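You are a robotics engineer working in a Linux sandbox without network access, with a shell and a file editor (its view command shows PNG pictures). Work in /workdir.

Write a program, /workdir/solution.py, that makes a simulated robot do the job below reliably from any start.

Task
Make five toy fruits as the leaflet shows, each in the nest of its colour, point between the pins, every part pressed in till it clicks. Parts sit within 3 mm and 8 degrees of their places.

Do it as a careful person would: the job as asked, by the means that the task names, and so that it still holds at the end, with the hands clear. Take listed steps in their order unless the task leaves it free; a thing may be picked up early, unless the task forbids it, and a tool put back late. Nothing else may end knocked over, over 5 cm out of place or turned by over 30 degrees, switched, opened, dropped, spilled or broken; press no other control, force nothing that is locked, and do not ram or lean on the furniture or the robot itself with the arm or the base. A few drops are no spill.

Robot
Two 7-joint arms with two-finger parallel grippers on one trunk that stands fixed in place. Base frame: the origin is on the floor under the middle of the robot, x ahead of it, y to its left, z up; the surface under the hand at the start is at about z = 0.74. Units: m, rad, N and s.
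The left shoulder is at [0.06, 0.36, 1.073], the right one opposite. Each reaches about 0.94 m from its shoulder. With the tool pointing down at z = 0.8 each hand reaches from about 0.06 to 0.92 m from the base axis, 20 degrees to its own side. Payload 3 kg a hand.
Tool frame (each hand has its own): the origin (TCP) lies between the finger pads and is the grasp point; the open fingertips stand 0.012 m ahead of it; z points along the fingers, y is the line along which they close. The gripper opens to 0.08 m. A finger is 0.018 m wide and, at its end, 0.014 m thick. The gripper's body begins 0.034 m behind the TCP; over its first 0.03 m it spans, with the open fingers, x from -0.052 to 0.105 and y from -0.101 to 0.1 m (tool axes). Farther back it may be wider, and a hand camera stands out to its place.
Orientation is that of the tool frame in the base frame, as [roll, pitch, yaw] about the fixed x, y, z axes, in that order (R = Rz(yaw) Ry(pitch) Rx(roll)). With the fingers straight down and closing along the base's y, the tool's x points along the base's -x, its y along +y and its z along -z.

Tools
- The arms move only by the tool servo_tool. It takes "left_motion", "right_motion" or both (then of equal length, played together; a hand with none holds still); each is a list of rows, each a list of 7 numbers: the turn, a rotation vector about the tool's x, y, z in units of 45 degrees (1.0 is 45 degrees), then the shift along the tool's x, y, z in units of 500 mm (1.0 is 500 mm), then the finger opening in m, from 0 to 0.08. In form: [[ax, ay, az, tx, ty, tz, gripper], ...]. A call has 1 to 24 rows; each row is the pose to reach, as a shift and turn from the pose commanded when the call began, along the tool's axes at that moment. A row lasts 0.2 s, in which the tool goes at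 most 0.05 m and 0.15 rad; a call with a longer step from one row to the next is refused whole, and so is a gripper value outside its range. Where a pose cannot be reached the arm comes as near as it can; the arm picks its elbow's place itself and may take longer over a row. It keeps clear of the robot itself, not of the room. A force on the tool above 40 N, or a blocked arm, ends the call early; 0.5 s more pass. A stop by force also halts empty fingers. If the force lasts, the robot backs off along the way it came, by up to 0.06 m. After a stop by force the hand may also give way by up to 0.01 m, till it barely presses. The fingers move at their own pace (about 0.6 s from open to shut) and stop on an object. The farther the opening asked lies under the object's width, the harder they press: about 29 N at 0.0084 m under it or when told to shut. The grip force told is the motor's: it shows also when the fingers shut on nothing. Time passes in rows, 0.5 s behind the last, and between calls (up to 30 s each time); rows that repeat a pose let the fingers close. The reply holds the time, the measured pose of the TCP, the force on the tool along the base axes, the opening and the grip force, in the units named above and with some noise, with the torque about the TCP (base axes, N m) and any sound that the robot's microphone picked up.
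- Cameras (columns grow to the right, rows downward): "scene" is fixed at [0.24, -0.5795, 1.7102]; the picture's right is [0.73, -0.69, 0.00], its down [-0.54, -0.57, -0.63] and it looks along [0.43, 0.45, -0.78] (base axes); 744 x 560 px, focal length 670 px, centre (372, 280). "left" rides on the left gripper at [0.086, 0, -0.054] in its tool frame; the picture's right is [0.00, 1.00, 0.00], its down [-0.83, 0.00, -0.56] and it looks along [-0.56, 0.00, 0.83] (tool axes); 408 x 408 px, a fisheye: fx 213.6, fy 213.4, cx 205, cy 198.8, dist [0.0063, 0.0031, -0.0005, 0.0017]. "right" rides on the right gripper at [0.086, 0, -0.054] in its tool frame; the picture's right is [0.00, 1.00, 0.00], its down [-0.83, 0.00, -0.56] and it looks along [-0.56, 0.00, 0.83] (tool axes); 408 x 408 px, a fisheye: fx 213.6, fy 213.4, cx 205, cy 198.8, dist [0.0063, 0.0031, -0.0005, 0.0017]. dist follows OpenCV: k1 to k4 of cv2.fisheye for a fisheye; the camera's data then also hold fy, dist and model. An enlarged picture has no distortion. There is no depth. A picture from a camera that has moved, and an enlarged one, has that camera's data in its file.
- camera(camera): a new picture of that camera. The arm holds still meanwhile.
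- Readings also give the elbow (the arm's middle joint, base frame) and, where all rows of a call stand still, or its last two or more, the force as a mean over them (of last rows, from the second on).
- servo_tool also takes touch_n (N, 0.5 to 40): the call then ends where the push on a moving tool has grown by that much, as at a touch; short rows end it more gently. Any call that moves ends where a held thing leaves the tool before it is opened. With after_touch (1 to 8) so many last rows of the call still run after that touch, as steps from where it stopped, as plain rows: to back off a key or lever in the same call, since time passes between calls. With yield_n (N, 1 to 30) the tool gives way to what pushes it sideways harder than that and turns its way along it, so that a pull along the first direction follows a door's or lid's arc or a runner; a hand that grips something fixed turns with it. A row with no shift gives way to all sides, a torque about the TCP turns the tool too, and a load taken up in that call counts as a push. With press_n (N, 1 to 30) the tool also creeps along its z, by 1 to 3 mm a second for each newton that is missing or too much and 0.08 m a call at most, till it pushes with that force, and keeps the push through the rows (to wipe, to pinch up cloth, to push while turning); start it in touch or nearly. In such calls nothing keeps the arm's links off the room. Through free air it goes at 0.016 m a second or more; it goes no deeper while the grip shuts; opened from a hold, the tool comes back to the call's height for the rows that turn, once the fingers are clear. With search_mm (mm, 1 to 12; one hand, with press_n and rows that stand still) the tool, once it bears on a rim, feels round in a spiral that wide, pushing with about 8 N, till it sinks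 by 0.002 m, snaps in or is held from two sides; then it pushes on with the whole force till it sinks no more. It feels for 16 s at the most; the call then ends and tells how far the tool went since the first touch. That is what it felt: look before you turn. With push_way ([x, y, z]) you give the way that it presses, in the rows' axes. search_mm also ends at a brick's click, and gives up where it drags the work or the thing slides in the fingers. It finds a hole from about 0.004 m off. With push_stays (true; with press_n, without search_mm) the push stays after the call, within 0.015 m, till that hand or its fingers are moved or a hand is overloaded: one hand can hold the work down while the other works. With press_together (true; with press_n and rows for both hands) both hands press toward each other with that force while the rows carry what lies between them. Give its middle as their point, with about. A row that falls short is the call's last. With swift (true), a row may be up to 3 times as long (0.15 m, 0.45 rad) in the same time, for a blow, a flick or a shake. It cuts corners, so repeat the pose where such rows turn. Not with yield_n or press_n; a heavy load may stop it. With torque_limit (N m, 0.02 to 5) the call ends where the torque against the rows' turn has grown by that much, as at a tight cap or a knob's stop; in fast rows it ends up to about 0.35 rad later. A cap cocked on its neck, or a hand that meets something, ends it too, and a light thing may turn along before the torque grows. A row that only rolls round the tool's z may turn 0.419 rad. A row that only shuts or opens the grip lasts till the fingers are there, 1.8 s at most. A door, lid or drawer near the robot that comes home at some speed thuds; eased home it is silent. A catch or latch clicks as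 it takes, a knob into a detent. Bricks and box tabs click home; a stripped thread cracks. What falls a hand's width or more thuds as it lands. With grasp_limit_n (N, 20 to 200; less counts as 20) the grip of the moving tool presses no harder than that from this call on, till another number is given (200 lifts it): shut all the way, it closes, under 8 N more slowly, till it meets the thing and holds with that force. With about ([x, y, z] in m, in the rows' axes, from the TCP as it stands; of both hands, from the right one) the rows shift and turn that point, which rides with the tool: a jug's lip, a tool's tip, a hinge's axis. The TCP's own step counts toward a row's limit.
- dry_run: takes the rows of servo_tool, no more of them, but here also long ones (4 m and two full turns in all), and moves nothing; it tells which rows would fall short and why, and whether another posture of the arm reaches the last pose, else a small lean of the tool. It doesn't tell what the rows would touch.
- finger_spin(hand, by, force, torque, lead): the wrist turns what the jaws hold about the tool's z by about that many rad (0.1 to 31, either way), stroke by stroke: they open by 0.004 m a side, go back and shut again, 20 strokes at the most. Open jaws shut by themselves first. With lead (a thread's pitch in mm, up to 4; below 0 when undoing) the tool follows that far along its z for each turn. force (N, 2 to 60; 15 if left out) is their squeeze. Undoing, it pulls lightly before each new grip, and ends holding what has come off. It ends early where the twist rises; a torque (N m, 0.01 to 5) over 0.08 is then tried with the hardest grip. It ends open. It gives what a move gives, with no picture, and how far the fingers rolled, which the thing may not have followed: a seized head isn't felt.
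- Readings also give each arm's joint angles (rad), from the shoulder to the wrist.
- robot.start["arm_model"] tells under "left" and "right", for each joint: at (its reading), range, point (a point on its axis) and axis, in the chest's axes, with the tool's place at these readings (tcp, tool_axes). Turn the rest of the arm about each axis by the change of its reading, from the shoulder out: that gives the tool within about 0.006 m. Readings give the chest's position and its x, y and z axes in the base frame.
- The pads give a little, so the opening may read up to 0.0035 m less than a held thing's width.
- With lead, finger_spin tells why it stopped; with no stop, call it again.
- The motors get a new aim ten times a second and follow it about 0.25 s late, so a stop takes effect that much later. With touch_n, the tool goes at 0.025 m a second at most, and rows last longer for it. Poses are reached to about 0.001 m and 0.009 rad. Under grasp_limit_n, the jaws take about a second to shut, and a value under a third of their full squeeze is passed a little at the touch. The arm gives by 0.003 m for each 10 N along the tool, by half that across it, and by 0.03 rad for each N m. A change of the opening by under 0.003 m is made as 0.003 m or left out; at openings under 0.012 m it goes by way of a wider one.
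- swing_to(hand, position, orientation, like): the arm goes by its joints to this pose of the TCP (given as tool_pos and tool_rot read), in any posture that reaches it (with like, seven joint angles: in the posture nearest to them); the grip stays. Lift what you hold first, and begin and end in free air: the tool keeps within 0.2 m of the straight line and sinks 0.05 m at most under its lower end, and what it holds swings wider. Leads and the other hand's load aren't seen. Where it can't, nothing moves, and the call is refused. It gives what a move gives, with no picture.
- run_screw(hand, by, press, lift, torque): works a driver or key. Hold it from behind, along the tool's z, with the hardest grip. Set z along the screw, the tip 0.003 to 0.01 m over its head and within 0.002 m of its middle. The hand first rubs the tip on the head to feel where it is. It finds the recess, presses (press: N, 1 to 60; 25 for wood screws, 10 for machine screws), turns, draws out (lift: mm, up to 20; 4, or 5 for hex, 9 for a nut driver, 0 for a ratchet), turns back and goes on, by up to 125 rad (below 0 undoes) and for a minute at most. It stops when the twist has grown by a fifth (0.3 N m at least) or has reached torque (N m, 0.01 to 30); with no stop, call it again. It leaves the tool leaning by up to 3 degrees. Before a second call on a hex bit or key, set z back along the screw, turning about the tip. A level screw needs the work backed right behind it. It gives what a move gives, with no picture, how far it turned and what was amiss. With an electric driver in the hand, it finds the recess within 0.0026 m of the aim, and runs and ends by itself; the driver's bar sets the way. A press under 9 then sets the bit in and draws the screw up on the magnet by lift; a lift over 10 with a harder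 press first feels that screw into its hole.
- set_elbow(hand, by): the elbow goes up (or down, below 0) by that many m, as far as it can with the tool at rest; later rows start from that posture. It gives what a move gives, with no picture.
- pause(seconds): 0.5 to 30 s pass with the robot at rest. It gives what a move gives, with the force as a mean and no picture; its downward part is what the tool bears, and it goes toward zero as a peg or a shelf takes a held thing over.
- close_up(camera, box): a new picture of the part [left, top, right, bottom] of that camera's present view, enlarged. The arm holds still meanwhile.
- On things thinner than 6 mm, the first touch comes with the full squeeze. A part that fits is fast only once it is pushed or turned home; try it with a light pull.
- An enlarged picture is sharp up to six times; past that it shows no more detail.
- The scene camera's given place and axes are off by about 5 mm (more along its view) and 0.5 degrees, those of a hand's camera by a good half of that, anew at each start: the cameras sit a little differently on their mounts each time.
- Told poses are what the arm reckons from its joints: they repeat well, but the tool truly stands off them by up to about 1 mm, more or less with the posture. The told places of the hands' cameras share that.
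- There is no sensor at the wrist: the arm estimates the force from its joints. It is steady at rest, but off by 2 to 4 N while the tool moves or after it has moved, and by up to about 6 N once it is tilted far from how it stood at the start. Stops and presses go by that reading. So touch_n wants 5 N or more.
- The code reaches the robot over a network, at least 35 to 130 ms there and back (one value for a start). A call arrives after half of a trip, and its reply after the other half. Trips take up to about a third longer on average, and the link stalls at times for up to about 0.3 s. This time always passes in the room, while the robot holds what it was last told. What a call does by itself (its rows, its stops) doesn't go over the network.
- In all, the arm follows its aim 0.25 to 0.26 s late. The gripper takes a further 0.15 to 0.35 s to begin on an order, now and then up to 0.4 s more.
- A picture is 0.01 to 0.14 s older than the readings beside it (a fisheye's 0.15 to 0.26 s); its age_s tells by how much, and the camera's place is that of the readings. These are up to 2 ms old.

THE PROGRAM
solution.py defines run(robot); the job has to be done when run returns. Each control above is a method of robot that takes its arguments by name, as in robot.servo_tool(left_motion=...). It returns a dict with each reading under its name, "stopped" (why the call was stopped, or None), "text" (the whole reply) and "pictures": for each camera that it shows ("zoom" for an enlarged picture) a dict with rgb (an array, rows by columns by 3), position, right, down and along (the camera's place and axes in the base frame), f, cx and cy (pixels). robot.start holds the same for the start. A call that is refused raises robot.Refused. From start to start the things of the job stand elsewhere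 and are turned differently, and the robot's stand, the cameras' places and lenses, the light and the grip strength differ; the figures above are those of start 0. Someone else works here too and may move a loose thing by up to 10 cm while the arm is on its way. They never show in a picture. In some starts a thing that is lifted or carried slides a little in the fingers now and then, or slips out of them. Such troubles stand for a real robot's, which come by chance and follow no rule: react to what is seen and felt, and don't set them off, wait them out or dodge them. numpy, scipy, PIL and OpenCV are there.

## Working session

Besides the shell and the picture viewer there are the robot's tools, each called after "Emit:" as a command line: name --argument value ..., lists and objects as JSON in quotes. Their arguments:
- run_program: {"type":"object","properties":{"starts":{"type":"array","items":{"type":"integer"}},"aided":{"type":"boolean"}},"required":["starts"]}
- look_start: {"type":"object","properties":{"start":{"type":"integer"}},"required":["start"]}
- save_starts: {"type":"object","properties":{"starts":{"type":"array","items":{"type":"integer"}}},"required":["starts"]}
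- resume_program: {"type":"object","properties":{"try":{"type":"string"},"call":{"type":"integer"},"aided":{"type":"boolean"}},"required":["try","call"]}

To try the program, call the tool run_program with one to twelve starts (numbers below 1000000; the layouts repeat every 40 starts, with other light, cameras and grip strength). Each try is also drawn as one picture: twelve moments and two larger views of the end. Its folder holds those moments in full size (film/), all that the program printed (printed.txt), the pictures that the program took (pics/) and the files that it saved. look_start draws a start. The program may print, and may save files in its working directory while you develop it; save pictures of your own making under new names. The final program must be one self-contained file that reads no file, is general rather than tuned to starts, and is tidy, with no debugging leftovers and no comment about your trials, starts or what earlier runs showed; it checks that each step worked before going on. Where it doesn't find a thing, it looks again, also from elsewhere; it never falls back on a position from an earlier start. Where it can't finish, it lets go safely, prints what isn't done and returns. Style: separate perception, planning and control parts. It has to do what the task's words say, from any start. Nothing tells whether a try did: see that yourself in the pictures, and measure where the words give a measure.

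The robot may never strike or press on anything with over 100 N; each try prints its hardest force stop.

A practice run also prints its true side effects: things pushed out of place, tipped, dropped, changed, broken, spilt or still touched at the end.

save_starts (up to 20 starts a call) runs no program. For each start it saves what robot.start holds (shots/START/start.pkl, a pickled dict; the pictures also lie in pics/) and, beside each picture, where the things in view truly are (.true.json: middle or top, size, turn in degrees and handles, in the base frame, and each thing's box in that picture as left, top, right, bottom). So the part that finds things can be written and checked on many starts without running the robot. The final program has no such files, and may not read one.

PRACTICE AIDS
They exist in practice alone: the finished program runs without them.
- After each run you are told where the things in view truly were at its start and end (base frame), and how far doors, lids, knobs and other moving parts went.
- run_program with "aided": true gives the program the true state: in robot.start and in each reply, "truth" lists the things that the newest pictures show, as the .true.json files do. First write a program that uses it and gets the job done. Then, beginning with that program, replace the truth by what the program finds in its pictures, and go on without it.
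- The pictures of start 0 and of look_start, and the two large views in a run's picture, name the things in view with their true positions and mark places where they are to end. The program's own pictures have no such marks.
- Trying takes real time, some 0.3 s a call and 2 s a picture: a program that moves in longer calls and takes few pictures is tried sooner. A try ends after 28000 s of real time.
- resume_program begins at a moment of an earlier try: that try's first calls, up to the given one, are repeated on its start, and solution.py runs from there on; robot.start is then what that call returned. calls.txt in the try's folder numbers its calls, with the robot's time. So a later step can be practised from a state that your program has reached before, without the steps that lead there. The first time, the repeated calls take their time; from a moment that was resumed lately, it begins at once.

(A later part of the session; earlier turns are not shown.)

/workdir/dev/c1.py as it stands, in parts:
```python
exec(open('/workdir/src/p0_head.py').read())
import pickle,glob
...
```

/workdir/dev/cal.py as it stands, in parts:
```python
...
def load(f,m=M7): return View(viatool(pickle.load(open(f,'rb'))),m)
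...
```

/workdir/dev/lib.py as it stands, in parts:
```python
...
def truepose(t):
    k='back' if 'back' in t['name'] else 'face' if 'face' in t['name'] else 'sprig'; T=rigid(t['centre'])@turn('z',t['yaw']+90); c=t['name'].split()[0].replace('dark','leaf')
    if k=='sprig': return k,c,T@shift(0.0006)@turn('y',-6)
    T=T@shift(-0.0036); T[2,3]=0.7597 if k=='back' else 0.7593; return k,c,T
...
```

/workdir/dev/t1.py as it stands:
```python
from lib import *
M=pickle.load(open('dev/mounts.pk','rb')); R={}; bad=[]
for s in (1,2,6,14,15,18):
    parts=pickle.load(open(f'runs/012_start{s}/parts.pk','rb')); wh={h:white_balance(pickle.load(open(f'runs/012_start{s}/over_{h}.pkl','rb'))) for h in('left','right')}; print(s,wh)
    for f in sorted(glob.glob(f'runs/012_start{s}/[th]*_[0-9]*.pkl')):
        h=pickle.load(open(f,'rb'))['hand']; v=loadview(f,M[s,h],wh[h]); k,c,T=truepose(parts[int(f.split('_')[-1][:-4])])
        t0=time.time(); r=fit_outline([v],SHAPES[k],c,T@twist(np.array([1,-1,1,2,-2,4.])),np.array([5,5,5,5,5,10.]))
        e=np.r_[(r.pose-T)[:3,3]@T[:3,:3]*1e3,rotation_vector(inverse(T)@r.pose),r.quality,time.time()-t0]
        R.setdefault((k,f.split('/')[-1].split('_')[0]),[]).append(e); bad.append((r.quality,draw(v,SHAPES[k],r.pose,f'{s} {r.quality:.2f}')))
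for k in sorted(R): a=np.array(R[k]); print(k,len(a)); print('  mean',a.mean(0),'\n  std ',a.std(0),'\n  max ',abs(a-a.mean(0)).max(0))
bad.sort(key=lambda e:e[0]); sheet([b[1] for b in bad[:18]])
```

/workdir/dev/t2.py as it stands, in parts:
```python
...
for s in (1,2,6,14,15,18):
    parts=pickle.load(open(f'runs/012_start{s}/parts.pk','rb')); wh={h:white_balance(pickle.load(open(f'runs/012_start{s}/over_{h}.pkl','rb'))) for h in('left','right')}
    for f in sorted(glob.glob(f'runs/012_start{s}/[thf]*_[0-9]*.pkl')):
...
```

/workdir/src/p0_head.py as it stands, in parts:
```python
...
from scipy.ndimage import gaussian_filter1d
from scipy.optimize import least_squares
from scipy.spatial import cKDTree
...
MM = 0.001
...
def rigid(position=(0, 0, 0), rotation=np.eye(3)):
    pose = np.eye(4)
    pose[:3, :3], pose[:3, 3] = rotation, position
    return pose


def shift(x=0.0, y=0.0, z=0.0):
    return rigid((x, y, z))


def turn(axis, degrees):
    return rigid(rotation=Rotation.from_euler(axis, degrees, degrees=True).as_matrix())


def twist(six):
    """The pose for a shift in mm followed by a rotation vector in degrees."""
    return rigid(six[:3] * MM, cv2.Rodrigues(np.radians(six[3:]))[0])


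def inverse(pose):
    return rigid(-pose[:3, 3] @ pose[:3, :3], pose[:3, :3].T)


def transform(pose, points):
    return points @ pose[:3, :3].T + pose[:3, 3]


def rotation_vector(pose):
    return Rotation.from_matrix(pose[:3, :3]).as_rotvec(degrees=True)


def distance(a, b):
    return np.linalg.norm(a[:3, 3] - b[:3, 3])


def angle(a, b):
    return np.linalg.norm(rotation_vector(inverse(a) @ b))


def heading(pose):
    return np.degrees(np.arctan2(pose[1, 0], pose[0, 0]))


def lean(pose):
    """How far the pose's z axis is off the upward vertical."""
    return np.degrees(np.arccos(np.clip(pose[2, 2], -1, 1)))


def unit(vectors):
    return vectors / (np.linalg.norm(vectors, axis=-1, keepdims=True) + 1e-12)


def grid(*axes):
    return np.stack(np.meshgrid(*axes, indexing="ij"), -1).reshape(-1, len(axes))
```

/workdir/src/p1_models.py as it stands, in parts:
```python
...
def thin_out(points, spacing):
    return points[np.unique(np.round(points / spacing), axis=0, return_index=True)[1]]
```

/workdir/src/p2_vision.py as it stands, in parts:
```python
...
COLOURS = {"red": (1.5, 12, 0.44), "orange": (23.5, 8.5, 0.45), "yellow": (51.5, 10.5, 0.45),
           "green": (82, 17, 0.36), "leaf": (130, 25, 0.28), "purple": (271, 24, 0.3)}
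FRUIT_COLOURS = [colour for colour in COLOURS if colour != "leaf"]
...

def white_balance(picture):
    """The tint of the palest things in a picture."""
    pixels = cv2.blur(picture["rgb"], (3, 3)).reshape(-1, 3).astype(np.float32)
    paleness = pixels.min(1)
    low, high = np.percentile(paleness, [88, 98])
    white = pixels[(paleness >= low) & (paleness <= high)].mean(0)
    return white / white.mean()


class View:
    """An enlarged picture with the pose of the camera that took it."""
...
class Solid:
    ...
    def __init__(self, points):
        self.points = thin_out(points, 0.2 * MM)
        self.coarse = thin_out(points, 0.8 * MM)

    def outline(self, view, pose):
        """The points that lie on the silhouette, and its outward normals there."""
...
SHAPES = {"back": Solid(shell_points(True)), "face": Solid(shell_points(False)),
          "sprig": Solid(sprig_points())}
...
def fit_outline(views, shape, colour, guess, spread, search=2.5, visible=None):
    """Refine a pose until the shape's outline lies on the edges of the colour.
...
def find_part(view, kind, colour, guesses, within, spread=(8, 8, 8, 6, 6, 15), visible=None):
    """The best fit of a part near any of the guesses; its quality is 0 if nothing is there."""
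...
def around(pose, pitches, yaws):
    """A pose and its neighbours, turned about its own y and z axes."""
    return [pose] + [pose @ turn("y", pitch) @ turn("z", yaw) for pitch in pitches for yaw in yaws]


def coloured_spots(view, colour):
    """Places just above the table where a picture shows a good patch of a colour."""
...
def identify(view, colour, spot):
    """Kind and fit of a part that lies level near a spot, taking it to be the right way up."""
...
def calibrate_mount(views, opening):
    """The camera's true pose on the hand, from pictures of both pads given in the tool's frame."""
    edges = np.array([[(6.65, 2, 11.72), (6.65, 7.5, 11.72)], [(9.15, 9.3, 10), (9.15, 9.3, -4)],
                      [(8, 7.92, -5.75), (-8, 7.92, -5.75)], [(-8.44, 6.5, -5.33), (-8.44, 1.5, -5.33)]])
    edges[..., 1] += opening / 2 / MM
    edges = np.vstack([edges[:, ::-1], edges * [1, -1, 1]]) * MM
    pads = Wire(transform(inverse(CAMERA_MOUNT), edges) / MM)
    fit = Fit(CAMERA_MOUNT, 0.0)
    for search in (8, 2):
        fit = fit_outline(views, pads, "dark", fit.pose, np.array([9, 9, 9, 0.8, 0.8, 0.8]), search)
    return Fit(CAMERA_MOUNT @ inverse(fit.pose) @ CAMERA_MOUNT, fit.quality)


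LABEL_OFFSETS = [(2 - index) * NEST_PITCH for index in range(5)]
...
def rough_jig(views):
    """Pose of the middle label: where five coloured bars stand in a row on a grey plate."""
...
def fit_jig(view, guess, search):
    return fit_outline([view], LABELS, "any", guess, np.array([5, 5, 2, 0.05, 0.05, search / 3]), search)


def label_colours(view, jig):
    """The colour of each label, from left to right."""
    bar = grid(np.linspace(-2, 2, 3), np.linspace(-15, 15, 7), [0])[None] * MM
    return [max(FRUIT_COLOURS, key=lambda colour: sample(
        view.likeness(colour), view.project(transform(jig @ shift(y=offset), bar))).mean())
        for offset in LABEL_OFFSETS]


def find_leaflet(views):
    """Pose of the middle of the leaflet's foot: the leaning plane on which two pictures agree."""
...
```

View /tmp/m.png

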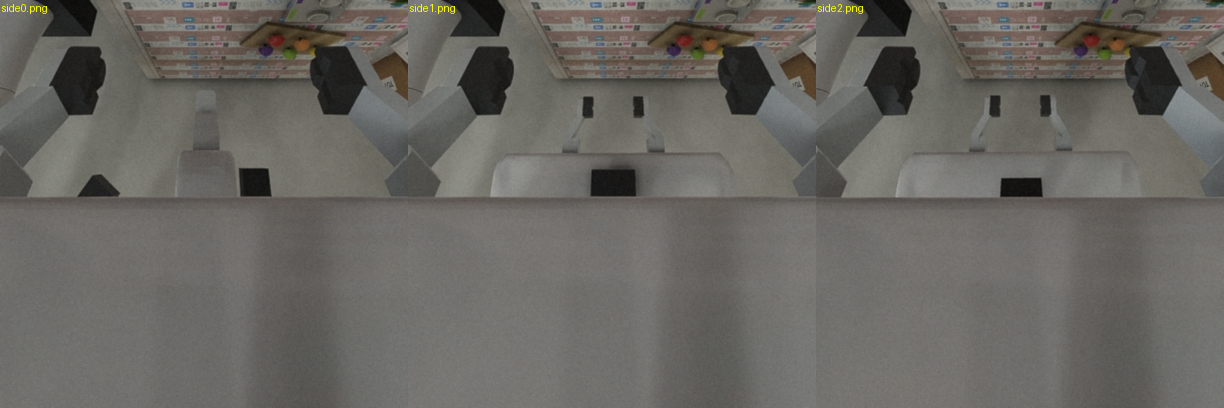

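```bash
cd /workdir; sed -i 's/np.array(\[9, 9, 9, 0.8, 0.8, 0.8\])/np.array([9, 9, 9, 0.4, 0.4, 0.4])/' src/p2_vision.py; cat > src/p3_plan.py <<'E'


# ---------------------------------------------------------------------------------------
# Planning
# ---------------------------------------------------------------------------------------

@dataclass(eq=False)
class Part:
    kind: str
    colour: str
    pose: np.ndarray = None         # where it was last seen or left
    missing: bool = True
    seated: bool = False
    pressed: bool = False           # pressed in vain since it was last laid down

    def __str__(self):
        return "sprig" if self.kind == "sprig" else f"{self.colour} {self.kind} shell"


class Nest:
    def __init__(self, colour, offset):
        self.colour, self.offset = colour, offset
        self.parts = {}


class World:
    """What is known of the table and the things on it."""

    def __init__(self):
        self.jig = None
        self.leaflet = None
        self.nests = []
        self.holders = []           # poses in which the parts were first seen
        self.parts = [Part(kind, colour) for colour in FRUIT_COLOURS for kind in ("back", "face")]
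        self.parts += [Part("sprig", "leaf") for _ in FRUIT_COLOURS]

    def loose(self, colour):
        return [part for part in self.parts if part.colour == colour and not part.seated]

    def seat(self, kind, nest):
        if kind == "back":
            return self.jig @ shift(y=nest.offset) @ NEST_FROM_LABEL
        return nest.parts["back"].pose @ SEAT_ON_BACK[kind]

    def floor(self, point):
        """Height of the table or of the jig's plate under a point."""
        x, y, _ = transform(inverse(self.jig), point)
        return LABEL_Z if -0.02 < x < 0.09 and abs(y) < 0.17 else TABLE_Z

    def obstacles(self, without=()):
        """A point cloud of everything that the hand should not touch, the table apart."""
        clouds = [transform(part.pose, SHAPES[part.kind].sparse) for part in self.parts
                  if not part.missing and part not in without]
        clouds += [transform(pose, grid([0], [0], [0, 0.006, 0.012])) for kind, pose in self.holders
                   if kind == "face" and all(distance(pose, p.pose) > 0.01 for p in without)]
        if self.jig is not None:
            clouds.append(transform(self.jig, JIG_POINTS))
        if self.leaflet is not None:
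            clouds.append(transform(self.leaflet @ turn("y", LEAFLET_LEAN), LEAFLET_POINTS))
        return np.vstack(clouds + [np.zeros((1, 3))])


def jig_points():
    ring = np.radians(np.arange(0, 360, 15))
    nest = np.vstack([np.c_[17 * np.cos(ring), 17 * np.sin(ring), np.full(len(ring), -9)],
                      grid([19.6], [-10.5, 10.5], [-2])]) * MM
    plate = grid(np.arange(-0.008, 0.08, 0.007), np.arange(-0.16, 0.161, 0.008), [0])
    return np.vstack([plate] + [transform(shift(y=offset) @ NEST_FROM_LABEL, nest)
                                for offset in LABEL_OFFSETS])


JIG_POINTS = jig_points()
LEAFLET_POINTS = grid([-0.005], np.linspace(-0.56, 0.56, 25) * LEAFLET_SIZE[0],
                      np.linspace(0, LEAFLET_SIZE[1], 16))


def hand_boxes(opening):
    """Fingers, body, camera and wrist as boxes (pose, half sizes) in the tool's frame."""
    boxes = [(shift(0, 0, -0.067), (0.030, 0.104, 0.036)),
             (shift(-0.038, 0, -0.075), (0.017, 0.025, 0.032)),
             (CAMERA_MOUNT @ shift(z=-0.014), (0.025, 0.025, 0.018)),
             (shift(0, 0, -0.2), (0.055, 0.055, 0.11))]
    for side in (-1, 1):
        boxes += [(shift(0, side * (opening / 2 + 0.007), 0.003), (0.0085, 0.007, 0.009)),
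                  (shift(0, side * (opening / 2 + 0.011), -0.007) @ turn("x", side * 27)
                   @ shift(z=-0.012), (0.0105, 0.0045, 0.014))]
    return boxes


def clearance(tool, opening, obstacles):
    """The least gap between the hand and the obstacles or the table."""
    gaps = []
    for pose, half in hand_boxes(opening):
        pose = tool @ pose
        outside = np.abs(transform(inverse(pose), obstacles)) - half
        gaps.append(np.min(np.linalg.norm(np.maximum(outside, 0), axis=1)
                           + np.minimum(outside.max(1), 0)))
        gaps.append(pose[2, 3] - np.abs(pose[2, :3]) @ half - TABLE_Z + 2 * MM)
    return min(gaps)


class Arm:
    """The reach of one arm and the range of its last joint, from the robot's own model."""

    def __init__(self, start, side):
        model = start["arm_model"][side]
        chest = rigid(start["chest position"], np.array(start["chest axes"]).T)
        joints = transform(chest, np.array(model["point"]))
        tool = chest @ rigid(model["tcp"], np.array(model["tool_axes"]).T)
        self.side = side
        self.shoulder = joints[1]
        self.length = np.linalg.norm(joints[3] - joints[1]) + np.linalg.norm(joints[5] - joints[3])
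        wrist = transform(inverse(tool), joints[5])
        self.wrist_aside, self.wrist_back = np.hypot(*wrist[:2]), wrist[2]
        self.middle_yaw = 0
        sense = np.sign(model["axis"][6][2])
        self.middle_yaw = (self.yaw(tool) - self.bearing(tool)
                           + sense * np.degrees(np.mean(model["range"][6]) - model["at"][6]))
        self.yaw_range = np.degrees(np.ptp(model["range"][6])) / 2 - 10

    def bearing(self, tool):
        x, y, _ = tool[:3, 3] - self.shoulder
        return np.degrees(np.arctan2(y, x))

    def yaw(self, tool):
        """The tool's turn about the vertical, unwound the way the wrist has to make it."""
        x, y, z, w = Rotation.from_matrix((tool @ HAND_DOWN)[:3, :3]).as_quat()
        middle = self.bearing(tool) + self.middle_yaw
        return middle + (np.degrees(2 * np.arctan2(z, w)) - middle + 180) % 360 - 180

    def reserve(self, tool):
        """How much farther the arm could stretch; below 0 if it cannot take the pose."""
        if abs(self.yaw(tool) - self.bearing(tool) - self.middle_yaw) > self.yaw_range:
            return -1.0
        x, y, z = transform(inverse(tool), self.shoulder)
        return self.length - np.hypot(np.hypot(x, y) - self.wrist_aside, z - self.wrist_back)

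    def between(self, start, end):
        """Poses from start to end, a row apart, easing in and out."""
        yaws = self.yaw(start), self.yaw(end)
        first, last = (turn("z", -yaw) @ pose for yaw, pose in zip(yaws, (start, end)))
        swing = rotation_vector(inverse(first) @ last)
        rows = max(distance(start, end) / 0.03, (abs(yaws[1] - yaws[0]) + np.linalg.norm(swing)) / 5.4)
        shares = np.linspace(0, 1, int(rows) + 2)[1:]
        return [rigid(start[:3, 3] + s * (end - start)[:3, 3],
                      (turn("z", yaws[0] + s * (yaws[1] - yaws[0])) @ first
                       @ twist(np.r_[0, 0, 0, s * swing]))[:3, :3])
                for s in shares ** 2 * (3 - 2 * shares)]


TRAVEL_Z = TABLE_Z + 0.09
LOOK_DISTANCE = 0.058


def look_pose(tool, point):
    """The tool, turned as given, stood back so that its camera sees a point past the fingers."""
    return rigid(point, tool[:3, :3]) @ shift(z=-LOOK_DISTANCE)


def route(arm, start, end, opening, obstacles):
    """Corners of a way over the things on the table, drawn back from whatever is in the way."""
    if distance(start, end) < 0.02 and angle(start, end) < 15:
        return [end]
    best = (-np.inf, None)
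    for back, extra in sorted(itertools.product((0, 0.05, 0.1, 0.2), (0, 0.03, 0.07)), key=sum):
        over = [shift(z=max(0, TRAVEL_Z + extra - pose[2, 3])) @ pose for pose in (start, end)]
        corners = [start, over[0], shift(-back) @ over[0], shift(-back) @ over[1], over[1], end]
        corners = [b for a, b in zip(corners, corners[1:]) if not np.allclose(a, b)]
        poses = [pose for a, b in zip([start] + corners, corners) for pose in arm.between(a, b)
                 if min(distance(pose, start), distance(pose, end)) > 0.015
                 or min(angle(pose, start), angle(pose, end)) > 10]
        gap = min((min(clearance(pose, opening, obstacles), 3 * arm.reserve(pose) + 0.01)
                   for pose in poses), default=1)
        if gap > 0.012:
            return corners
        best = max(best, (gap, corners), key=lambda entry: entry[0])
    return best[1]


@dataclass(frozen=True)
class Hold:
    """How a kind of part is gripped: across its width, the pads bearing on a line through point."""
    point: np.ndarray
    depth: float                    # where that line lies along the fingers, from the TCP
    opening: float                  # to come over the part and to let it go
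    azimuths: tuple                 # turns about the part's z that still meet its round flanks


HOLDS = {"back": Hold(shift(), 6.5 * MM, 0.043, (0, -12, 12, -22, 22, -38, 38)),
         "face": Hold(shift(z=MM), 10 * MM, 0.044, (0, -10, 10, -18, 18, -38, 38)),
         "sprig": Hold(shift(-10 * MM, 0, 0.5 * MM), 7 * MM, 0.05, (0,))}


@dataclass(frozen=True)
class Grasp:
    side: str
    azimuth: float
    pitch: float
    flipped: bool

    def tool(self, part, pose, floor=0.0):
        """The tool's pose on a part that lies at pose, with the fingertips clear of the floor."""
        hold = HOLDS[part.kind]
        tool = (pose @ turn("z", self.azimuth) @ hold.point @ turn("y", self.pitch)
                @ turn("z", 180 * self.flipped) @ HAND_DOWN @ shift(z=-hold.depth))
        tips = transform(tool, grid([-0.007, 0.007], [-0.03, 0.03], [FINGERTIP]))
        return tool @ shift(z=-np.clip(floor + 0.7 * MM - tips[:, 2].min(), 0, 5 * MM))


@dataclass
class Transfer:
    grasp: Grasp
    goal: np.ndarray                # of the part
    final: bool                     # the goal is its seat, not a stop on the table
    cost: float


def tool_lean(tool):
    return 180 - lean(tool)


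def reach_cost(arm, tool):
    reserve = arm.reserve(tool)
    return np.inf if reserve < 2 * MM else max(0, 0.02 - reserve) / MM * 2.5


def crowding_cost(tool, opening, obstacles):
    gap = min(clearance(tool, opening, obstacles),
              clearance(tool @ shift(z=-LOOK_DISTANCE), opening, obstacles))
    return np.inf if gap < -4 * MM else max(0, 2.5 * MM - gap) / MM * 15


def rest_poses(world, part):
    """Poses for a part on a free place of the table in front of the jig, with their costs."""
    others = [pose for _, pose in world.holders]
    others += [other.pose for other in world.parts if other is not part and not other.missing]
    places = [world.jig @ shift(x, y) for x, y in grid([-0.1, -0.14, -0.18], np.linspace(-0.1, 0.2, 7))]
    place = min(places, key=lambda place: abs(place[1, 3]) + 0.5 * distance(place, world.jig)
                + 10 * max(0, 0.13 - min(distance(place, pose) for pose in others)))
    place[2, 3] = TABLE_Z - SHAPES[part.kind].coarse[:, 2].min()
    return [(abs(yaw) / 6, place @ turn("z", yaw)) for yaw in range(-150, 181, 30)]


def plan_transfer(world, arms, part, nest, active, failed):
    """The cheapest way to take a part to its seat, or else to the table for a new grip."""
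    hold = HOLDS[part.kind]
    floor = world.floor(part.pose[:3, 3])
    seat = world.seat(part.kind, nest)
    rests = rest_poses(world, part)
    rested = distance(part.pose, rests[0][1]) < 0.02 and lean(part.pose) < 10
    goals = [(0, seat, True)] + [(cost + (500 if rested else 45), pose, False) for cost, pose in rests]
    options = []
    for choice in itertools.product(arms, hold.azimuths, range(-180, 180, 5), (False, True)):
        grasp = Grasp(*choice)
        arm = arms[grasp.side]
        if (part.pose[2, :3] @ (turn("z", grasp.azimuth) @ turn("y", grasp.pitch))[:3, 2]) < 0.6:
            continue
        pick = grasp.tool(part, part.pose, floor)
        pick_cost = (reach_cost(arm, pick) + 0.4 * tool_lean(pick) + 0.3 * abs(grasp.azimuth)
                     + 60 * abs(pick[2, 1]) + 4 * (grasp.side != active) + 25 * failed.count(grasp))
        if pick_cost == np.inf:
            continue
        for goal_cost, goal, final in goals:
            if final and (abs(grasp.azimuth) > 25 or abs(grasp.pitch) > 40):
                continue
            place = goal @ inverse(part.pose) @ pick
            cost = pick_cost + goal_cost + reach_cost(arm, place)
            cost += 0.8 * tool_lean(place) + 12 * grasp.flipped if final else 0.2 * tool_lean(place)
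            if cost < np.inf and tool_lean(place) < 55:
                options.append((Transfer(grasp, goal, final, cost), pick, place))

    at_pick = world.obstacles([part] + [other for other in nest.parts.values()
                                        if distance(part.pose, seat) < 0.01])
    at_goal = world.obstacles([part, *nest.parts.values()])
    best = None
    for option, pick, place in sorted(options, key=lambda entry: entry[0].cost):
        if best is not None and option.cost >= best.cost:
            break
        option.cost += crowding_cost(pick, hold.opening, at_pick)
        if option.cost < (np.inf if best is None else best.cost):
            option.cost += crowding_cost(place, hold.opening, at_goal)
        if option.cost < (np.inf if best is None else best.cost):
            best = option
    return best


def lies_in_place(part, seat):
    """Whether a loose part lies on its seat so well that a push will take it home."""
    off = inverse(seat) @ part.pose
    x, y, z = off[:3, 3] / MM
    return (np.hypot(x, y) < 2.2 and -2 < z < 4 and lean(off) < (4 if part.kind == "sprig" else 7)
            and abs(heading(off)) < 5)
E
cat > src/p4_control.py <<'E'


# ---------------------------------------------------------------------------------------
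# Control
# ---------------------------------------------------------------------------------------

class Trouble(Exception):
    """A step did not work out; the job looks again and tries anew."""


class Link:
    """Calls to the robot, with its latest readings and a count of the clicks heard."""

    def __init__(self, robot):
        self.robot = robot
        self.readings = robot.start
        self.clicks = 0

    def call(self, name, **arguments):
        try:
            reply = getattr(self.robot, name)(**arguments)
        except self.robot.Refused as refusal:
            raise Trouble(f"{name} was refused: {refusal}") from refusal
        if "left_tool_pos" in reply:
            self.readings = reply
        self.clicks += sum(line.startswith("heard") and ("snap" in line or "click" in line)
                           for line in reply["text"].splitlines())
        return reply


class Hand:
    """One gripper with its camera."""

    def __init__(self, link, side):
        self.link, self.side = link, side
        self.arm = Arm(link.robot.start, side)
        self.jaws = float(np.clip(self.opening, 0, 0.08))
        self.mount = CAMERA_MOUNT
        self.white = np.ones(3, np.float32)
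        self.load = None

    @property
    def pose(self):
        readings = self.link.readings
        return rigid(readings[self.side + "_tool_pos"],
                     Rotation.from_euler("xyz", readings[self.side + "_tool_rot"]).as_matrix())

    @property
    def opening(self):
        return self.link.readings[self.side + "_opening"]

    def play(self, steps, **options):
        """Play rows given as poses in the tool's present frame; return why they stopped, if so."""
        rows = [[*map(float, np.r_[rotation_vector(step) / 45, step[:3, 3] / 0.5]), self.jaws]
                for step in steps]
        return self.link.call("servo_tool", **{self.side + "_motion": rows}, **options)["stopped"]

    def follow(self, poses):
        poses = poses + poses[-1:] * 2
        for first in range(0, len(poses), 16):
            here = inverse(self.pose)
            stopped = self.play([here @ pose for pose in poses[first:first + 16]])
            if self.load is not None and self.opening < 0.012:
                raise Trouble(f"the {self.load} slipped out of the fingers")
            if stopped:
                raise Trouble(f"the {self.side} arm stopped: {stopped}")

    def move(self, *corners, exact=False):
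        """Go by straight lines; an exact move then takes out what the arm fell short by."""
        legs = zip((self.pose,) + corners, corners)
        self.follow([pose for start, end in legs for pose in self.arm.between(start, end)])
        goal = corners[-1]
        for _ in range(2):
            if distance(self.pose, goal) > (0.35 * MM if exact else 5 * MM):
                self.follow(self.arm.between(self.pose, goal))
        if distance(self.pose, goal) > (2.5 * MM if exact else 20 * MM):
            raise Trouble(f"the {self.side} arm fell short")

    def feel_toward(self, goal, force=8):
        """Go slowly toward a pose until it is reached or the hand touches something."""
        here = inverse(self.pose)
        steps = [here @ pose for pose in self.arm.between(self.pose, goal)]
        return bool(self.play(steps + steps[-1:], touch_n=force))

    def rise(self, height):
        self.move(shift(z=height) @ self.pose)

    def set_jaws(self, opening):
        if opening > 0:
            self.load = None
        if opening != self.jaws:
            self.jaws = opening
            self.play([np.eye(4)] * 3)

    def push_down(self, force):
        """Push straight down with a force; return whether something clicked home."""
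        clicks = self.link.clicks
        down = [float(-component) for component in self.pose[2, :3]]
        self.play([np.eye(4)] * 10, press_n=force, push_way=down)
        return self.link.clicks > clicks

    def look(self, point, radius):
        """An enlarged picture of what lies within a radius of a point."""
        camera = self.pose @ self.mount
        lens = self.link.robot.start["pictures"][self.side]
        size = np.array(lens["rgb"].shape[1::-1])
        local = transform(inverse(camera), point)
        off_axis = np.arctan2(np.hypot(*local[:2]), local[2])
        middle = unit(local[:2]) * off_axis * lens["f"] + [lens["cx"], lens["cy"]]
        half = np.clip(np.arctan(radius / np.linalg.norm(local)) * lens["f"], 30, 140)
        middle = np.clip(middle, half, size - half)
        box = [int(round(value)) for value in (*(middle - half), *(middle + half))]
        picture = self.link.call("close_up", camera=self.side, box=box)["pictures"]["zoom"]
        return View(picture, camera, self.white)

    def calibrate(self):
        """Learn the camera's tint and, from the pads that it sees, its true place on the hand."""
        picture = self.link.call("camera", camera=self.side)["pictures"][self.side]
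        self.white = white_balance(picture["rgb"][40:230, 60:350])
        views = [self.look(transform(self.pose, np.array([0, side * (self.opening / 2 + 0.005), 0.003])),
                           0.02) for side in (-1, 1)]
        for view in views:
            view.pose = CAMERA_MOUNT
        fit = calibrate_mount(views, self.opening)
        if fit.quality > 0.6:
            self.mount = fit.pose
        return fit.quality > 0.6
E
cat > src/p5_job.py <<'E'


GOOD_FIT = 0.62
ATTEMPTS = 9
HIGH_VIEWS = [(0.58, -0.3, 1.0), (0.58, 0.15, 1.0)]
LOW_VIEWS = [(x, y, 0.94) for x in (0.68, 0.48) for y in (-0.1, -0.42, 0.25)]


class Job:
    def __init__(self, robot):
        self.link = Link(robot)
        self.hands = {side: Hand(self.link, side) for side in ("left", "right")}
        self.arms = {side: hand.arm for side, hand in self.hands.items()}
        self.world = World()
        self.active = None

    # Moving about

    def travel(self, hand, goal, exact=False):
        obstacles = self.world.obstacles([hand.load] if hand.load else [])
        hand.move(*route(hand.arm, hand.pose, goal, hand.opening, obstacles), exact=exact)

    def park(self, hand):
        home = shift(0.42, 1.25 * hand.arm.shoulder[1], 1.0) @ HAND_DOWN
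        if distance(hand.pose, home) > 0.03:
            self.travel(hand, home)

    def take_hand(self, side):
        """Give one hand the table, with the other out of its way."""
        for hand in self.hands.values():
            if hand.side != side:
                self.park(hand)
        self.active = side
        return self.hands[side]

    def nearest_hand(self, tool):
        """The hand that takes a pose with ease, the one at work if it can."""
        return self.take_hand(max(self.arms, key=lambda side: min(self.arms[side].reserve(tool), 0.02)
                                  + 0.005 * (side == self.active)))

    # Finding things

    def scan(self, place):
        """Pictures of the table round a place, from above it."""
        hand = self.take_hand("left" if place[1] > 0 else "right")
        hand.set_jaws(0.08)
        self.travel(hand, shift(*place) @ HAND_DOWN)
        camera = (hand.pose @ hand.mount)[:3, 3]
        height = camera[2] - PART_Z
        tiles = camera + grid([0.12, 0.75], [-0.58, 0, 0.58], [-1]) * height
        return hand, [hand.look(tile, 0.45 * np.linalg.norm(tile - camera)) for tile in tiles]

    def calibrate_cameras(self):
        for hand in self.hands.values():
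            hand.set_jaws(0.08)
            self.park(hand)
        for side, hand in self.hands.items():
            for x in (0.42, 0.34, 0.5):
                self.travel(hand, shift(x, 0.7 * hand.arm.shoulder[1], 0.92) @ HAND_DOWN)
                if hand.calibrate():
                    break
            else:
                raise Trouble(f"the {side} camera does not show the finger pads")

    def locate_leaflet(self):
        hand = self.take_hand("right")
        target = np.array([0.92, -0.1, TABLE_Z + 0.08])
        views = []
        for y in (0.02, -0.26):
            yaw = np.degrees(np.arctan2(target[1] - y, 0.42))
            self.travel(hand, shift(0.52, y, 1.02) @ turn("z", yaw) @ turn("y", -28) @ HAND_DOWN)
            views.append(hand.look(target, 0.4))
        fit = find_leaflet(views)
        if fit.quality > 0.15:
            self.world.leaflet = fit.pose

    def locate_jig(self):
        for place in HIGH_VIEWS + LOW_VIEWS:
            hand, views = self.scan(place)
            guess = rough_jig(views)
            above = shift(*np.clip(guess[:2, 3], -0.45, 0.68), 0.95) @ HAND_DOWN
            hand = self.nearest_hand(above)
            self.travel(hand, above)
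            view = hand.look(guess[:3, 3], 0.19)
            fit = fit_jig(view, guess, 6)
            colours = label_colours(view, fit.pose)
            if fit.quality > GOOD_FIT and len(set(colours)) == len(colours):
                self.world.jig = fit.pose
                self.world.nests = [Nest(*pair) for pair in zip(colours, LABEL_OFFSETS)]
                return
        raise Trouble("the jig was not found")

    def survey(self, colours):
        """Look for every loose part of some colours, from more places while any is missing."""
        world = self.world
        sightings = {colour: [] for colour in colours}
        for place in HIGH_VIEWS + LOW_VIEWS:
            wanted = [colour for colour in colours if len(sightings[colour]) < len(world.loose(colour))]
            if not wanted:
                break
            hand, views = self.scan(place)
            for colour in wanted:
                tried = []
                for spot in (spot for view in views for spot in coloured_spots(view, colour)):
                    known = tried + [fit.pose[:3, 3] for _, fit in sightings[colour]]
                    if any(np.linalg.norm(spot - other) < 0.022 for other in known):
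                        continue
                    if not world.may_lie_at(spot, colour):
                        continue
                    tried.append(spot)
                    kind, fit = identify(hand.look(spot, 0.045), colour, spot)
                    if (fit.quality > 0.72 and TABLE_Z - 0.01 < fit.pose[2, 3] < TABLE_Z + 0.06
                            and all(distance(fit.pose, other.pose) > 0.015 for _, other in sightings[colour])):
                        sightings[colour].append((kind, fit))
        for colour in colours:
            world.assign(colour, sightings[colour])

    def confirm(self, hand, part, within=0.02):
        """Measure a loose part anew from close by; it counts as missing if it isn't there."""
        view = hand.look(part.pose[:3, 3], 0.038)
        fit = find_part(view, part.kind, part.colour, around(part.pose, [0], [-20, 20]), within,
                        spread=(4, 4, 4, 2, 2, 10))
        part.missing = fit.quality < GOOD_FIT
        if part.missing:
            raise Trouble(f"the {part} is not where it was")
        part.pose = fit.pose

    def measure_seat(self, hand, kind, nest, tool):
        """Measure a seat from close by with the hand that is to use it, turned as it will be."""
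        world = self.world
        if kind == "back":
            label = (world.jig @ shift(y=nest.offset))[:3, 3]
            self.travel(hand, look_pose(tool, label + [0, 0, 0.01]))
            fit = fit_jig(hand.look(label, 0.07), world.jig, 2)
            if fit.quality > 0.45:
                world.jig = fit.pose
        else:
            back = nest.parts["back"]
            self.travel(hand, look_pose(tool, back.pose[:3, 3]))
            fit = fit_outline([hand.look(back.pose[:3, 3], 0.032)], SHAPES["back"], back.colour, back.pose,
                              np.array([2, 2, 0.5, 0.3, 0.3, 3]), visible=lambda points: points[:, 2] > -4 * MM)
            if fit.quality > 0.5:
                back.pose = fit.pose
        return world.seat(kind, nest)

    def measure_in_hand(self, hand, part, expected):
        """The held part's pose in the tool's frame, or None if the picture doesn't show it."""
        guess = hand.pose @ expected
        view = hand.look(guess[:3, 3], 0.03)
        fit = find_part(view, part.kind, part.colour, around(guess, [-25, -12, 0, 12, 25], [-15, 0, 15]),
                        0.008, spread=(3, 1, 3, 3, 8, 8))
        return inverse(hand.pose) @ fit.pose if fit.quality > GOOD_FIT else None

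    # Handling parts

    def pick(self, hand, part, grasp):
        """Grip and lift a part; return its pose in the tool's frame."""
        def grip_pose():
            return grasp.tool(part, part.pose, self.world.floor(part.pose[:3, 3]))

        hand.set_jaws(HOLDS[part.kind].opening)
        planned = part.pose
        self.travel(hand, look_pose(grip_pose(), planned[:3, 3]))
        self.confirm(hand, part)
        if distance(part.pose, planned) > 0.01 or angle(part.pose, planned) > 12:
            raise Trouble(f"the {part} has moved")
        tool = grip_pose()
        hand.move(tool @ shift(z=-0.028), exact=True)
        if hand.feel_toward(tool):
            if distance(hand.pose, tool) > 4 * MM:
                raise Trouble(f"the fingers met something above the {part}")
            tool = hand.pose @ shift(z=-MM)
        hand.move(tool, exact=True)
        in_hand = inverse(hand.pose) @ part.pose
        hand.set_jaws(0.0)
        if hand.opening < 0.012:
            raise Trouble(f"the fingers missed the {part}")
        hand.load, part.missing, part.pressed = part, True, False
        hand.rise(0.035)
        return in_hand

    def let_go(self, hand, part, pose):
        hand.set_jaws(max(HOLDS[part.kind].opening, hand.opening + 0.008))
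        part.pose, part.missing = pose, False
        hand.move(hand.pose @ shift(z=-0.035))

    def set_down(self, hand, part, in_hand, goal):
        """Lay a held part on the table, by touch."""
        tool = goal @ inverse(in_hand)
        self.travel(hand, shift(z=0.03) @ tool)
        hand.feel_toward(shift(z=-4 * MM) @ tool, force=6)
        hand.rise(0.7 * MM)
        self.let_go(hand, part, hand.pose @ in_hand)

    def place(self, hand, part, nest, in_hand):
        """Bring a held part onto its seat; shells are pressed while they are still held."""
        seat = self.measure_seat(hand, part.kind, nest, self.world.seat(part.kind, nest) @ inverse(in_hand))
        measured = self.measure_in_hand(hand, part, in_hand)
        if measured is None or angle(measured, in_hand) > 15 or distance(measured, in_hand) > 6 * MM:
            raise Trouble(f"the {part} has shifted in the fingers")
        tool = seat @ inverse(measured)
        hand.move(shift(z=0.03) @ tool)
        hand.move(shift(z=6 * MM) @ tool, exact=True)
        if part.kind == "sprig":
            hand.move(shift(z=1.5 * MM) @ tool, exact=True)
        elif hand.push_down(14) or hand.push_down(19):
            part.seated = True
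        self.let_go(hand, part, seat)

    def press_home(self, part, nest):
        """Press a part that lies on its seat with the fingertips."""
        touch, opening = FINGERTIP_PRESS[part.kind]
        hand = self.nearest_hand(part.pose @ touch @ HAND_DOWN)
        hand.set_jaws(opening)
        seat = self.measure_seat(hand, part.kind, nest, self.world.jig @ HAND_DOWN)
        self.confirm(hand, part, within=0.008)
        if not lies_in_place(part, seat):
            part.pressed = True
            raise Trouble(f"the {part} lies askew")
        tool = rigid((part.pose @ touch)[:3, 3], seat[:3, :3]) @ HAND_DOWN @ shift(z=-FINGERTIP)
        hand.move(shift(z=0.02) @ tool)
        hand.move(shift(z=4 * MM) @ tool, exact=True)
        part.pressed = True
        part.seated = any(hand.push_down(force) for force in (16, 23, 30))
        hand.rise(0.035)
        if part.seated:
            part.pose = seat

    def recover(self):
        """After trouble: lay down what a hand holds and bring it up clear of the table."""
        hand = self.hands[self.active]
        part = hand.load
        if part is not None and hand.opening >= 0.012:
            _, goal = min(rest_poses(self.world, part), key=lambda entry: entry[0])
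            self.set_down(hand, part, inverse(hand.pose) @ rigid(hand.pose[:3, 3] - [0, 0, 0.01]), goal)
            part.missing = True
        hand.load = None
        if hand.pose[2, 3] < TRAVEL_Z:
            hand.rise(TRAVEL_Z - hand.pose[2, 3])

    def next_part(self, kind, nest):
        """The part for a seat, looked for if need be. Of the sprigs, strays near the jig go first."""
        colour = "leaf" if kind == "sprig" else nest.colour
        parts = [part for part in self.world.loose(colour) if part.kind == kind]
        if any(part.missing for part in parts):
            self.survey([colour])
        parts = [part for part in parts if not part.missing]
        if not parts:
            raise Trouble(f"no {kind} for the {nest.colour} fruit was found")
        seat = self.world.seat(kind, nest)
        return min(parts, key=lambda part: distance(part.pose, seat))

    def assemble(self, kind, nest):
        """Get one part clicked home, trying in other ways where a step fails."""
        failed = []
        for _ in range(ATTEMPTS):
            try:
                part = self.next_part(kind, nest)
                if distance(part.pose, self.world.seat(kind, nest)) < 5 * MM and not part.pressed:
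                    self.press_home(part, nest)
                else:
                    plan = plan_transfer(self.world, self.arms, part, nest, self.active, failed)
                    if plan is None:
                        raise Trouble(f"neither hand can take the {part}")
                    failed.append(plan.grasp)
                    hand = self.take_hand(plan.grasp.side)
                    in_hand = self.pick(hand, part, plan.grasp)
                    if plan.final:
                        self.place(hand, part, nest, in_hand)
                    else:
                        self.set_down(hand, part, in_hand, plan.goal)
                    failed.pop()
                if part.seated:
                    nest.parts[kind] = part
                    return
            except Trouble as trouble:
                print(f"{nest.colour} fruit: {trouble}")
                self.recover()

    def work(self):
        self.calibrate_cameras()
        self.locate_leaflet()
        self.locate_jig()
        self.survey(list(COLOURS))
        self.world.holders = [(part.kind, part.pose) for part in self.world.parts if not part.missing]
        for batch in (self.world.nests[:1], self.world.nests[1:]):
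            for step, kind in enumerate(KINDS):
                for nest in batch:
                    if len(nest.parts) == step:
                        self.assemble(kind, nest)

    def finish(self):
        for hand in self.hands.values():
            self.park(hand)
        undone = [f"{nest.colour} {kind}" for nest in self.world.nests for kind in KINDS
                  if kind not in nest.parts]
        print("Not done: " + ", ".join(undone) if undone else "All five fruits are made.")


KINDS = ("back", "sprig", "face")
# Where on a lying part the fingertips press, and how far apart they stand for it.
FINGERTIP_PRESS = {"back": (shift(z=0.8 * MM), 0.018), "sprig": (shift(4.4 * MM, 0, 3.3 * MM), 0.0),
                   "face": (shift(z=16.8 * MM), 0.0)}


def run(robot):
    job = Job(robot)
    try:
        job.work()
    except Trouble as trouble:
        print(f"Not done: {trouble}")
    job.finish()
E
python3 - <<'E'
s=open('/workdir/src/p3_plan.py').read()
s=s.replace('''    def obstacles(self, without=()):''','''    def may_lie_at(self, spot, colour):
        """Whether a patch of colour could be a loose part, rather than a label or a print."""
        if not (WORK_X[0] < spot[0] < WORK_X[1] and WORK_Y[0] < spot[1] < WORK_Y[1]):
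            return False
        if self.leaflet is not None:
            x, y, _ = transform(inverse(self.leaflet), spot)
            return x < 0 or abs(y) > LEAFLET_SIZE[0]
        return True

    def assign(self, colour, sightings):
        """Match what was seen of a colour with its loose parts."""
        parts = self.loose(colour)
        seated = [part for part in self.parts if part.colour == colour and part.seated]
        sightings = [(kind, fit) for kind, fit in sightings if not any(
            part.kind == kind and distance(part.pose, fit.pose) < 6 * MM for part in seated)]
        costs = np.array([[0.08 * (part.kind != kind) - 0.01 * fit.quality
                           + (0.1 if part.pose is None else min(distance(part.pose, fit.pose), 0.1))
                           for kind, fit in sightings] for part in parts]).reshape(len(parts), -1)
        for part in parts:
            part.missing = True
        for row, column in zip(*linear_sum_assignment(costs)):
            part, (kind, fit) = parts[row], sightings[column]
            part.pose = fit.pose if part.kind == kind else fit.pose @ turn("x", 180)
            part.missing = False

    def obstacles(self, without=()):''')
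open('/workdir/src/p3_plan.py','w').write(s)
s=open('/workdir/src/p0_head.py').read()
s=s.replace("import least_squares","import least_squares, linear_sum_assignment"); open('/workdir/src/p0_head.py','w').write(s)
s=open('/workdir/src/p2_vision.py').read()
s=s.replace("        self.coarse = thin_out(points, 0.8 * MM)\n","        self.coarse = thin_out(points, 0.8 * MM)\n        self.sparse = thin_out(points, 3.5 * MM)\n")
s=s.replace('def white_balance(picture):','def white_balance(rgb):').replace('cv2.blur(picture["rgb"], (3, 3))','cv2.blur(rgb, (3, 3))')
open('/workdir/src/p2_vision.py','w').write(s)
E
sed -i "s/white_balance(pickle.load(open(f'runs\/012_start{s}\/over_{h}.pkl','rb')))/white_balance(pickle.load(open(f'runs\/012_start{s}\/over_{h}.pkl','rb'))['rgb'][40:230,60:350])/" dev/t1.py dev/t2.py
cat > dev/t4.py <<'E'
from lib import *
import json
def world_for(s):
    st=pickle.load(open(f'shots/{s}/start.pkl','rb')); T={}
    for f in glob.glob(f'shots/{s}/pics/*.true.json'):
        for t in json.load(open(f))['things']: T[t['name']+str(t['centre'])]=t
    w=World()
    for t in T.values():
        if 'shell' in t['name'] or 'leaf sprig' in t['name']:
            k,c,P=truepose(t); p=[p for p in w.parts if p.kind==k and p.colour==c and p.missing][0]; p.pose=P; p.missing=False
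    w.holders=[(p.kind,p.pose) for p in w.parts]
    p=st['pictures']['scene']; V=[]
    return st,w
JIG={0:(680,-184),1:(630,-184),2:(630,-134),6:(580,-134),14:(680,-184),15:(630,-184),18:(580,-34),7:(580,-234),5:(630,-134),9:(700,-184),10:(680,-134),3:(650,-184)}
if __name__=='__main__':
  for s in map(int,sys.argv[1:]):
    st,w=world_for(s); arms={h:Arm(st,h) for h in('left','right')}; w.jig=shift(JIG[s][0]*MM,JIG[s][1]*MM,LABEL_Z); w.nests=[Nest(c,o) for c,o in zip(['orange','yellow','red','purple','green'],LABEL_OFFSETS)]
    far=max((p for p in w.parts if p.kind=='sprig'),key=lambda p:p.pose[0,3]); w.leaflet=shift(far.pose[0,3]+0.04,-0.1,TABLE_Z)
    print('start',s,[(a.length,a.middle_yaw,a.yaw_range,a.wrist_aside,a.wrist_back) for a in arms.values()] if s==0 else ''); act=None
    for batch in (w.nests[:1],w.nests[1:]):
        for kind in ('back','sprig','face'):
            for n in batch:
                seat=w.seat(kind,n); p=min([p for p in w.loose('leaf' if kind=='sprig' else n.colour) if p.kind==kind],key=lambda p:distance(p.pose,seat)); out=[]
                for _ in range(3):
                    t=time.time(); pl=plan_transfer(w,arms,p,n,act,[])
                    if pl is None: out.append('NONE'); break
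                    g=pl.grasp; act=g.side; out.append(f"{g.side[0]} az{g.azimuth} p{g.pitch} {'F' if g.flipped else ''} c{pl.cost:.0f} r{arms[act].reserve(g.tool(p,p.pose))*1e3:.0f} {time.time()-t:.1f}s"); p.pose=pl.goal
                    if pl.final: break
                p.seated=True; p.pose=seat; n.parts[kind]=p; print('  ',kind,n.colour,' -> '.join(out))
E
python3 dev/t4.py 0 14 2
```

```text
start 0 [(np.float64(0.7194172758530715), np.float64(-44.99767767474267), np.float64(154.00000153147607), np.float64(0.08795622258993), np.float64(-0.2069357700014307)), (np.float64(0.7192464128107815), np.float64(44.77168946253237), np.float64(154.00000153147607), np.float64(0.08798431728747844), np.float64(-0.2069982599999305))]
   back orange r az0 p0  c4 r55 0.5s
   sprig orange r az0 p-5  c46 r24 0.1s
   face orange r az0 p0  c1 r20 0.2s
   back yellow l az0 p-15  c23 r115 0.4s
   back red r az0 p0  c4 r76 0.4s
   back purple r az22 p25  c39 r19 0.3s
   back green r az12 p-5  c10 r20 0.4s
   sprig yellow r az0 p0  c2 r20 0.0s
   sprig red r az0 p0  c2 r29 0.0s
   sprig purple r az0 p0  c47 r32 0.1s
   sprig green r az0 p0  c2 r31 0.0s
   face yellow r az10 p-30  c60 r12 0.2s
   face red r az0 p0  c0 r82 0.2s
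   face purple r az0 p0  c0 r68 0.3s
   face green r az0 p-5  c6 r22 0.2s
start 14 
   back orange r az0 p0  c4 r63 0.5s
   sprig orange r az0 p-35 F c103 r19 0.4s
   face orange r az0 p0  c0 r113 0.3s
   back yellow l az0 p-15  c23 r98 0.4s
   back red r az0 p0  c4 r79 0.4s
   back purple r az12 p25  c34 r21 0.3s
   back green r az0 p0  c1 r20 0.4s
   sprig yellow r az0 p-15 F c38 r18 0.1s
   sprig red r az0 p0  c2 r21 0.0s
   sprig purple r az0 p0  c56 r50 0.2s
   sprig green r az0 p0  c2 r71 0.0s
   face yellow r az0 p0  c0 r59 0.2s
   face red r az0 p0  c0 r173 0.3s
   face purple r az0 p0  c0 r177 0.3s
   face green r az0 p0  c0 r117 0.3s
start 2 
   back orange l az0 p0  c4 r108 0.4s
   sprig orange l az0 p0  c48 r43 0.2s
   face orange r az0 p0  c4 r213 0.3s
   back yellow l az-22 p-25  c95 r43 3.4s
   back red l az0 p-5  c6 r86 0.3s
   back purple l az0 p10 F c51 r29 0.2s -> r az0 p0  c4 r195 0.6s
   back green l az0 p0  c49 r43 0.2s -> r az0 p0  c4 r195 0.6s
   sprig yellow r az0 p0  c2 r43 0.1s
   sprig red r az0 p0  c2 r63 0.1s
   sprig purple r az0 p0  c55 r75 0.2s
   sprig green r az0 p0  c2 r83 0.0s
   face yellow r az0 p0  c0 r149 0.3s
   face red r az0 p0  c0 r277 0.3s
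   face purple r az0 p0  c0 r258 0.3s
   face green r az0 p0  c0 r196 0.3s
```

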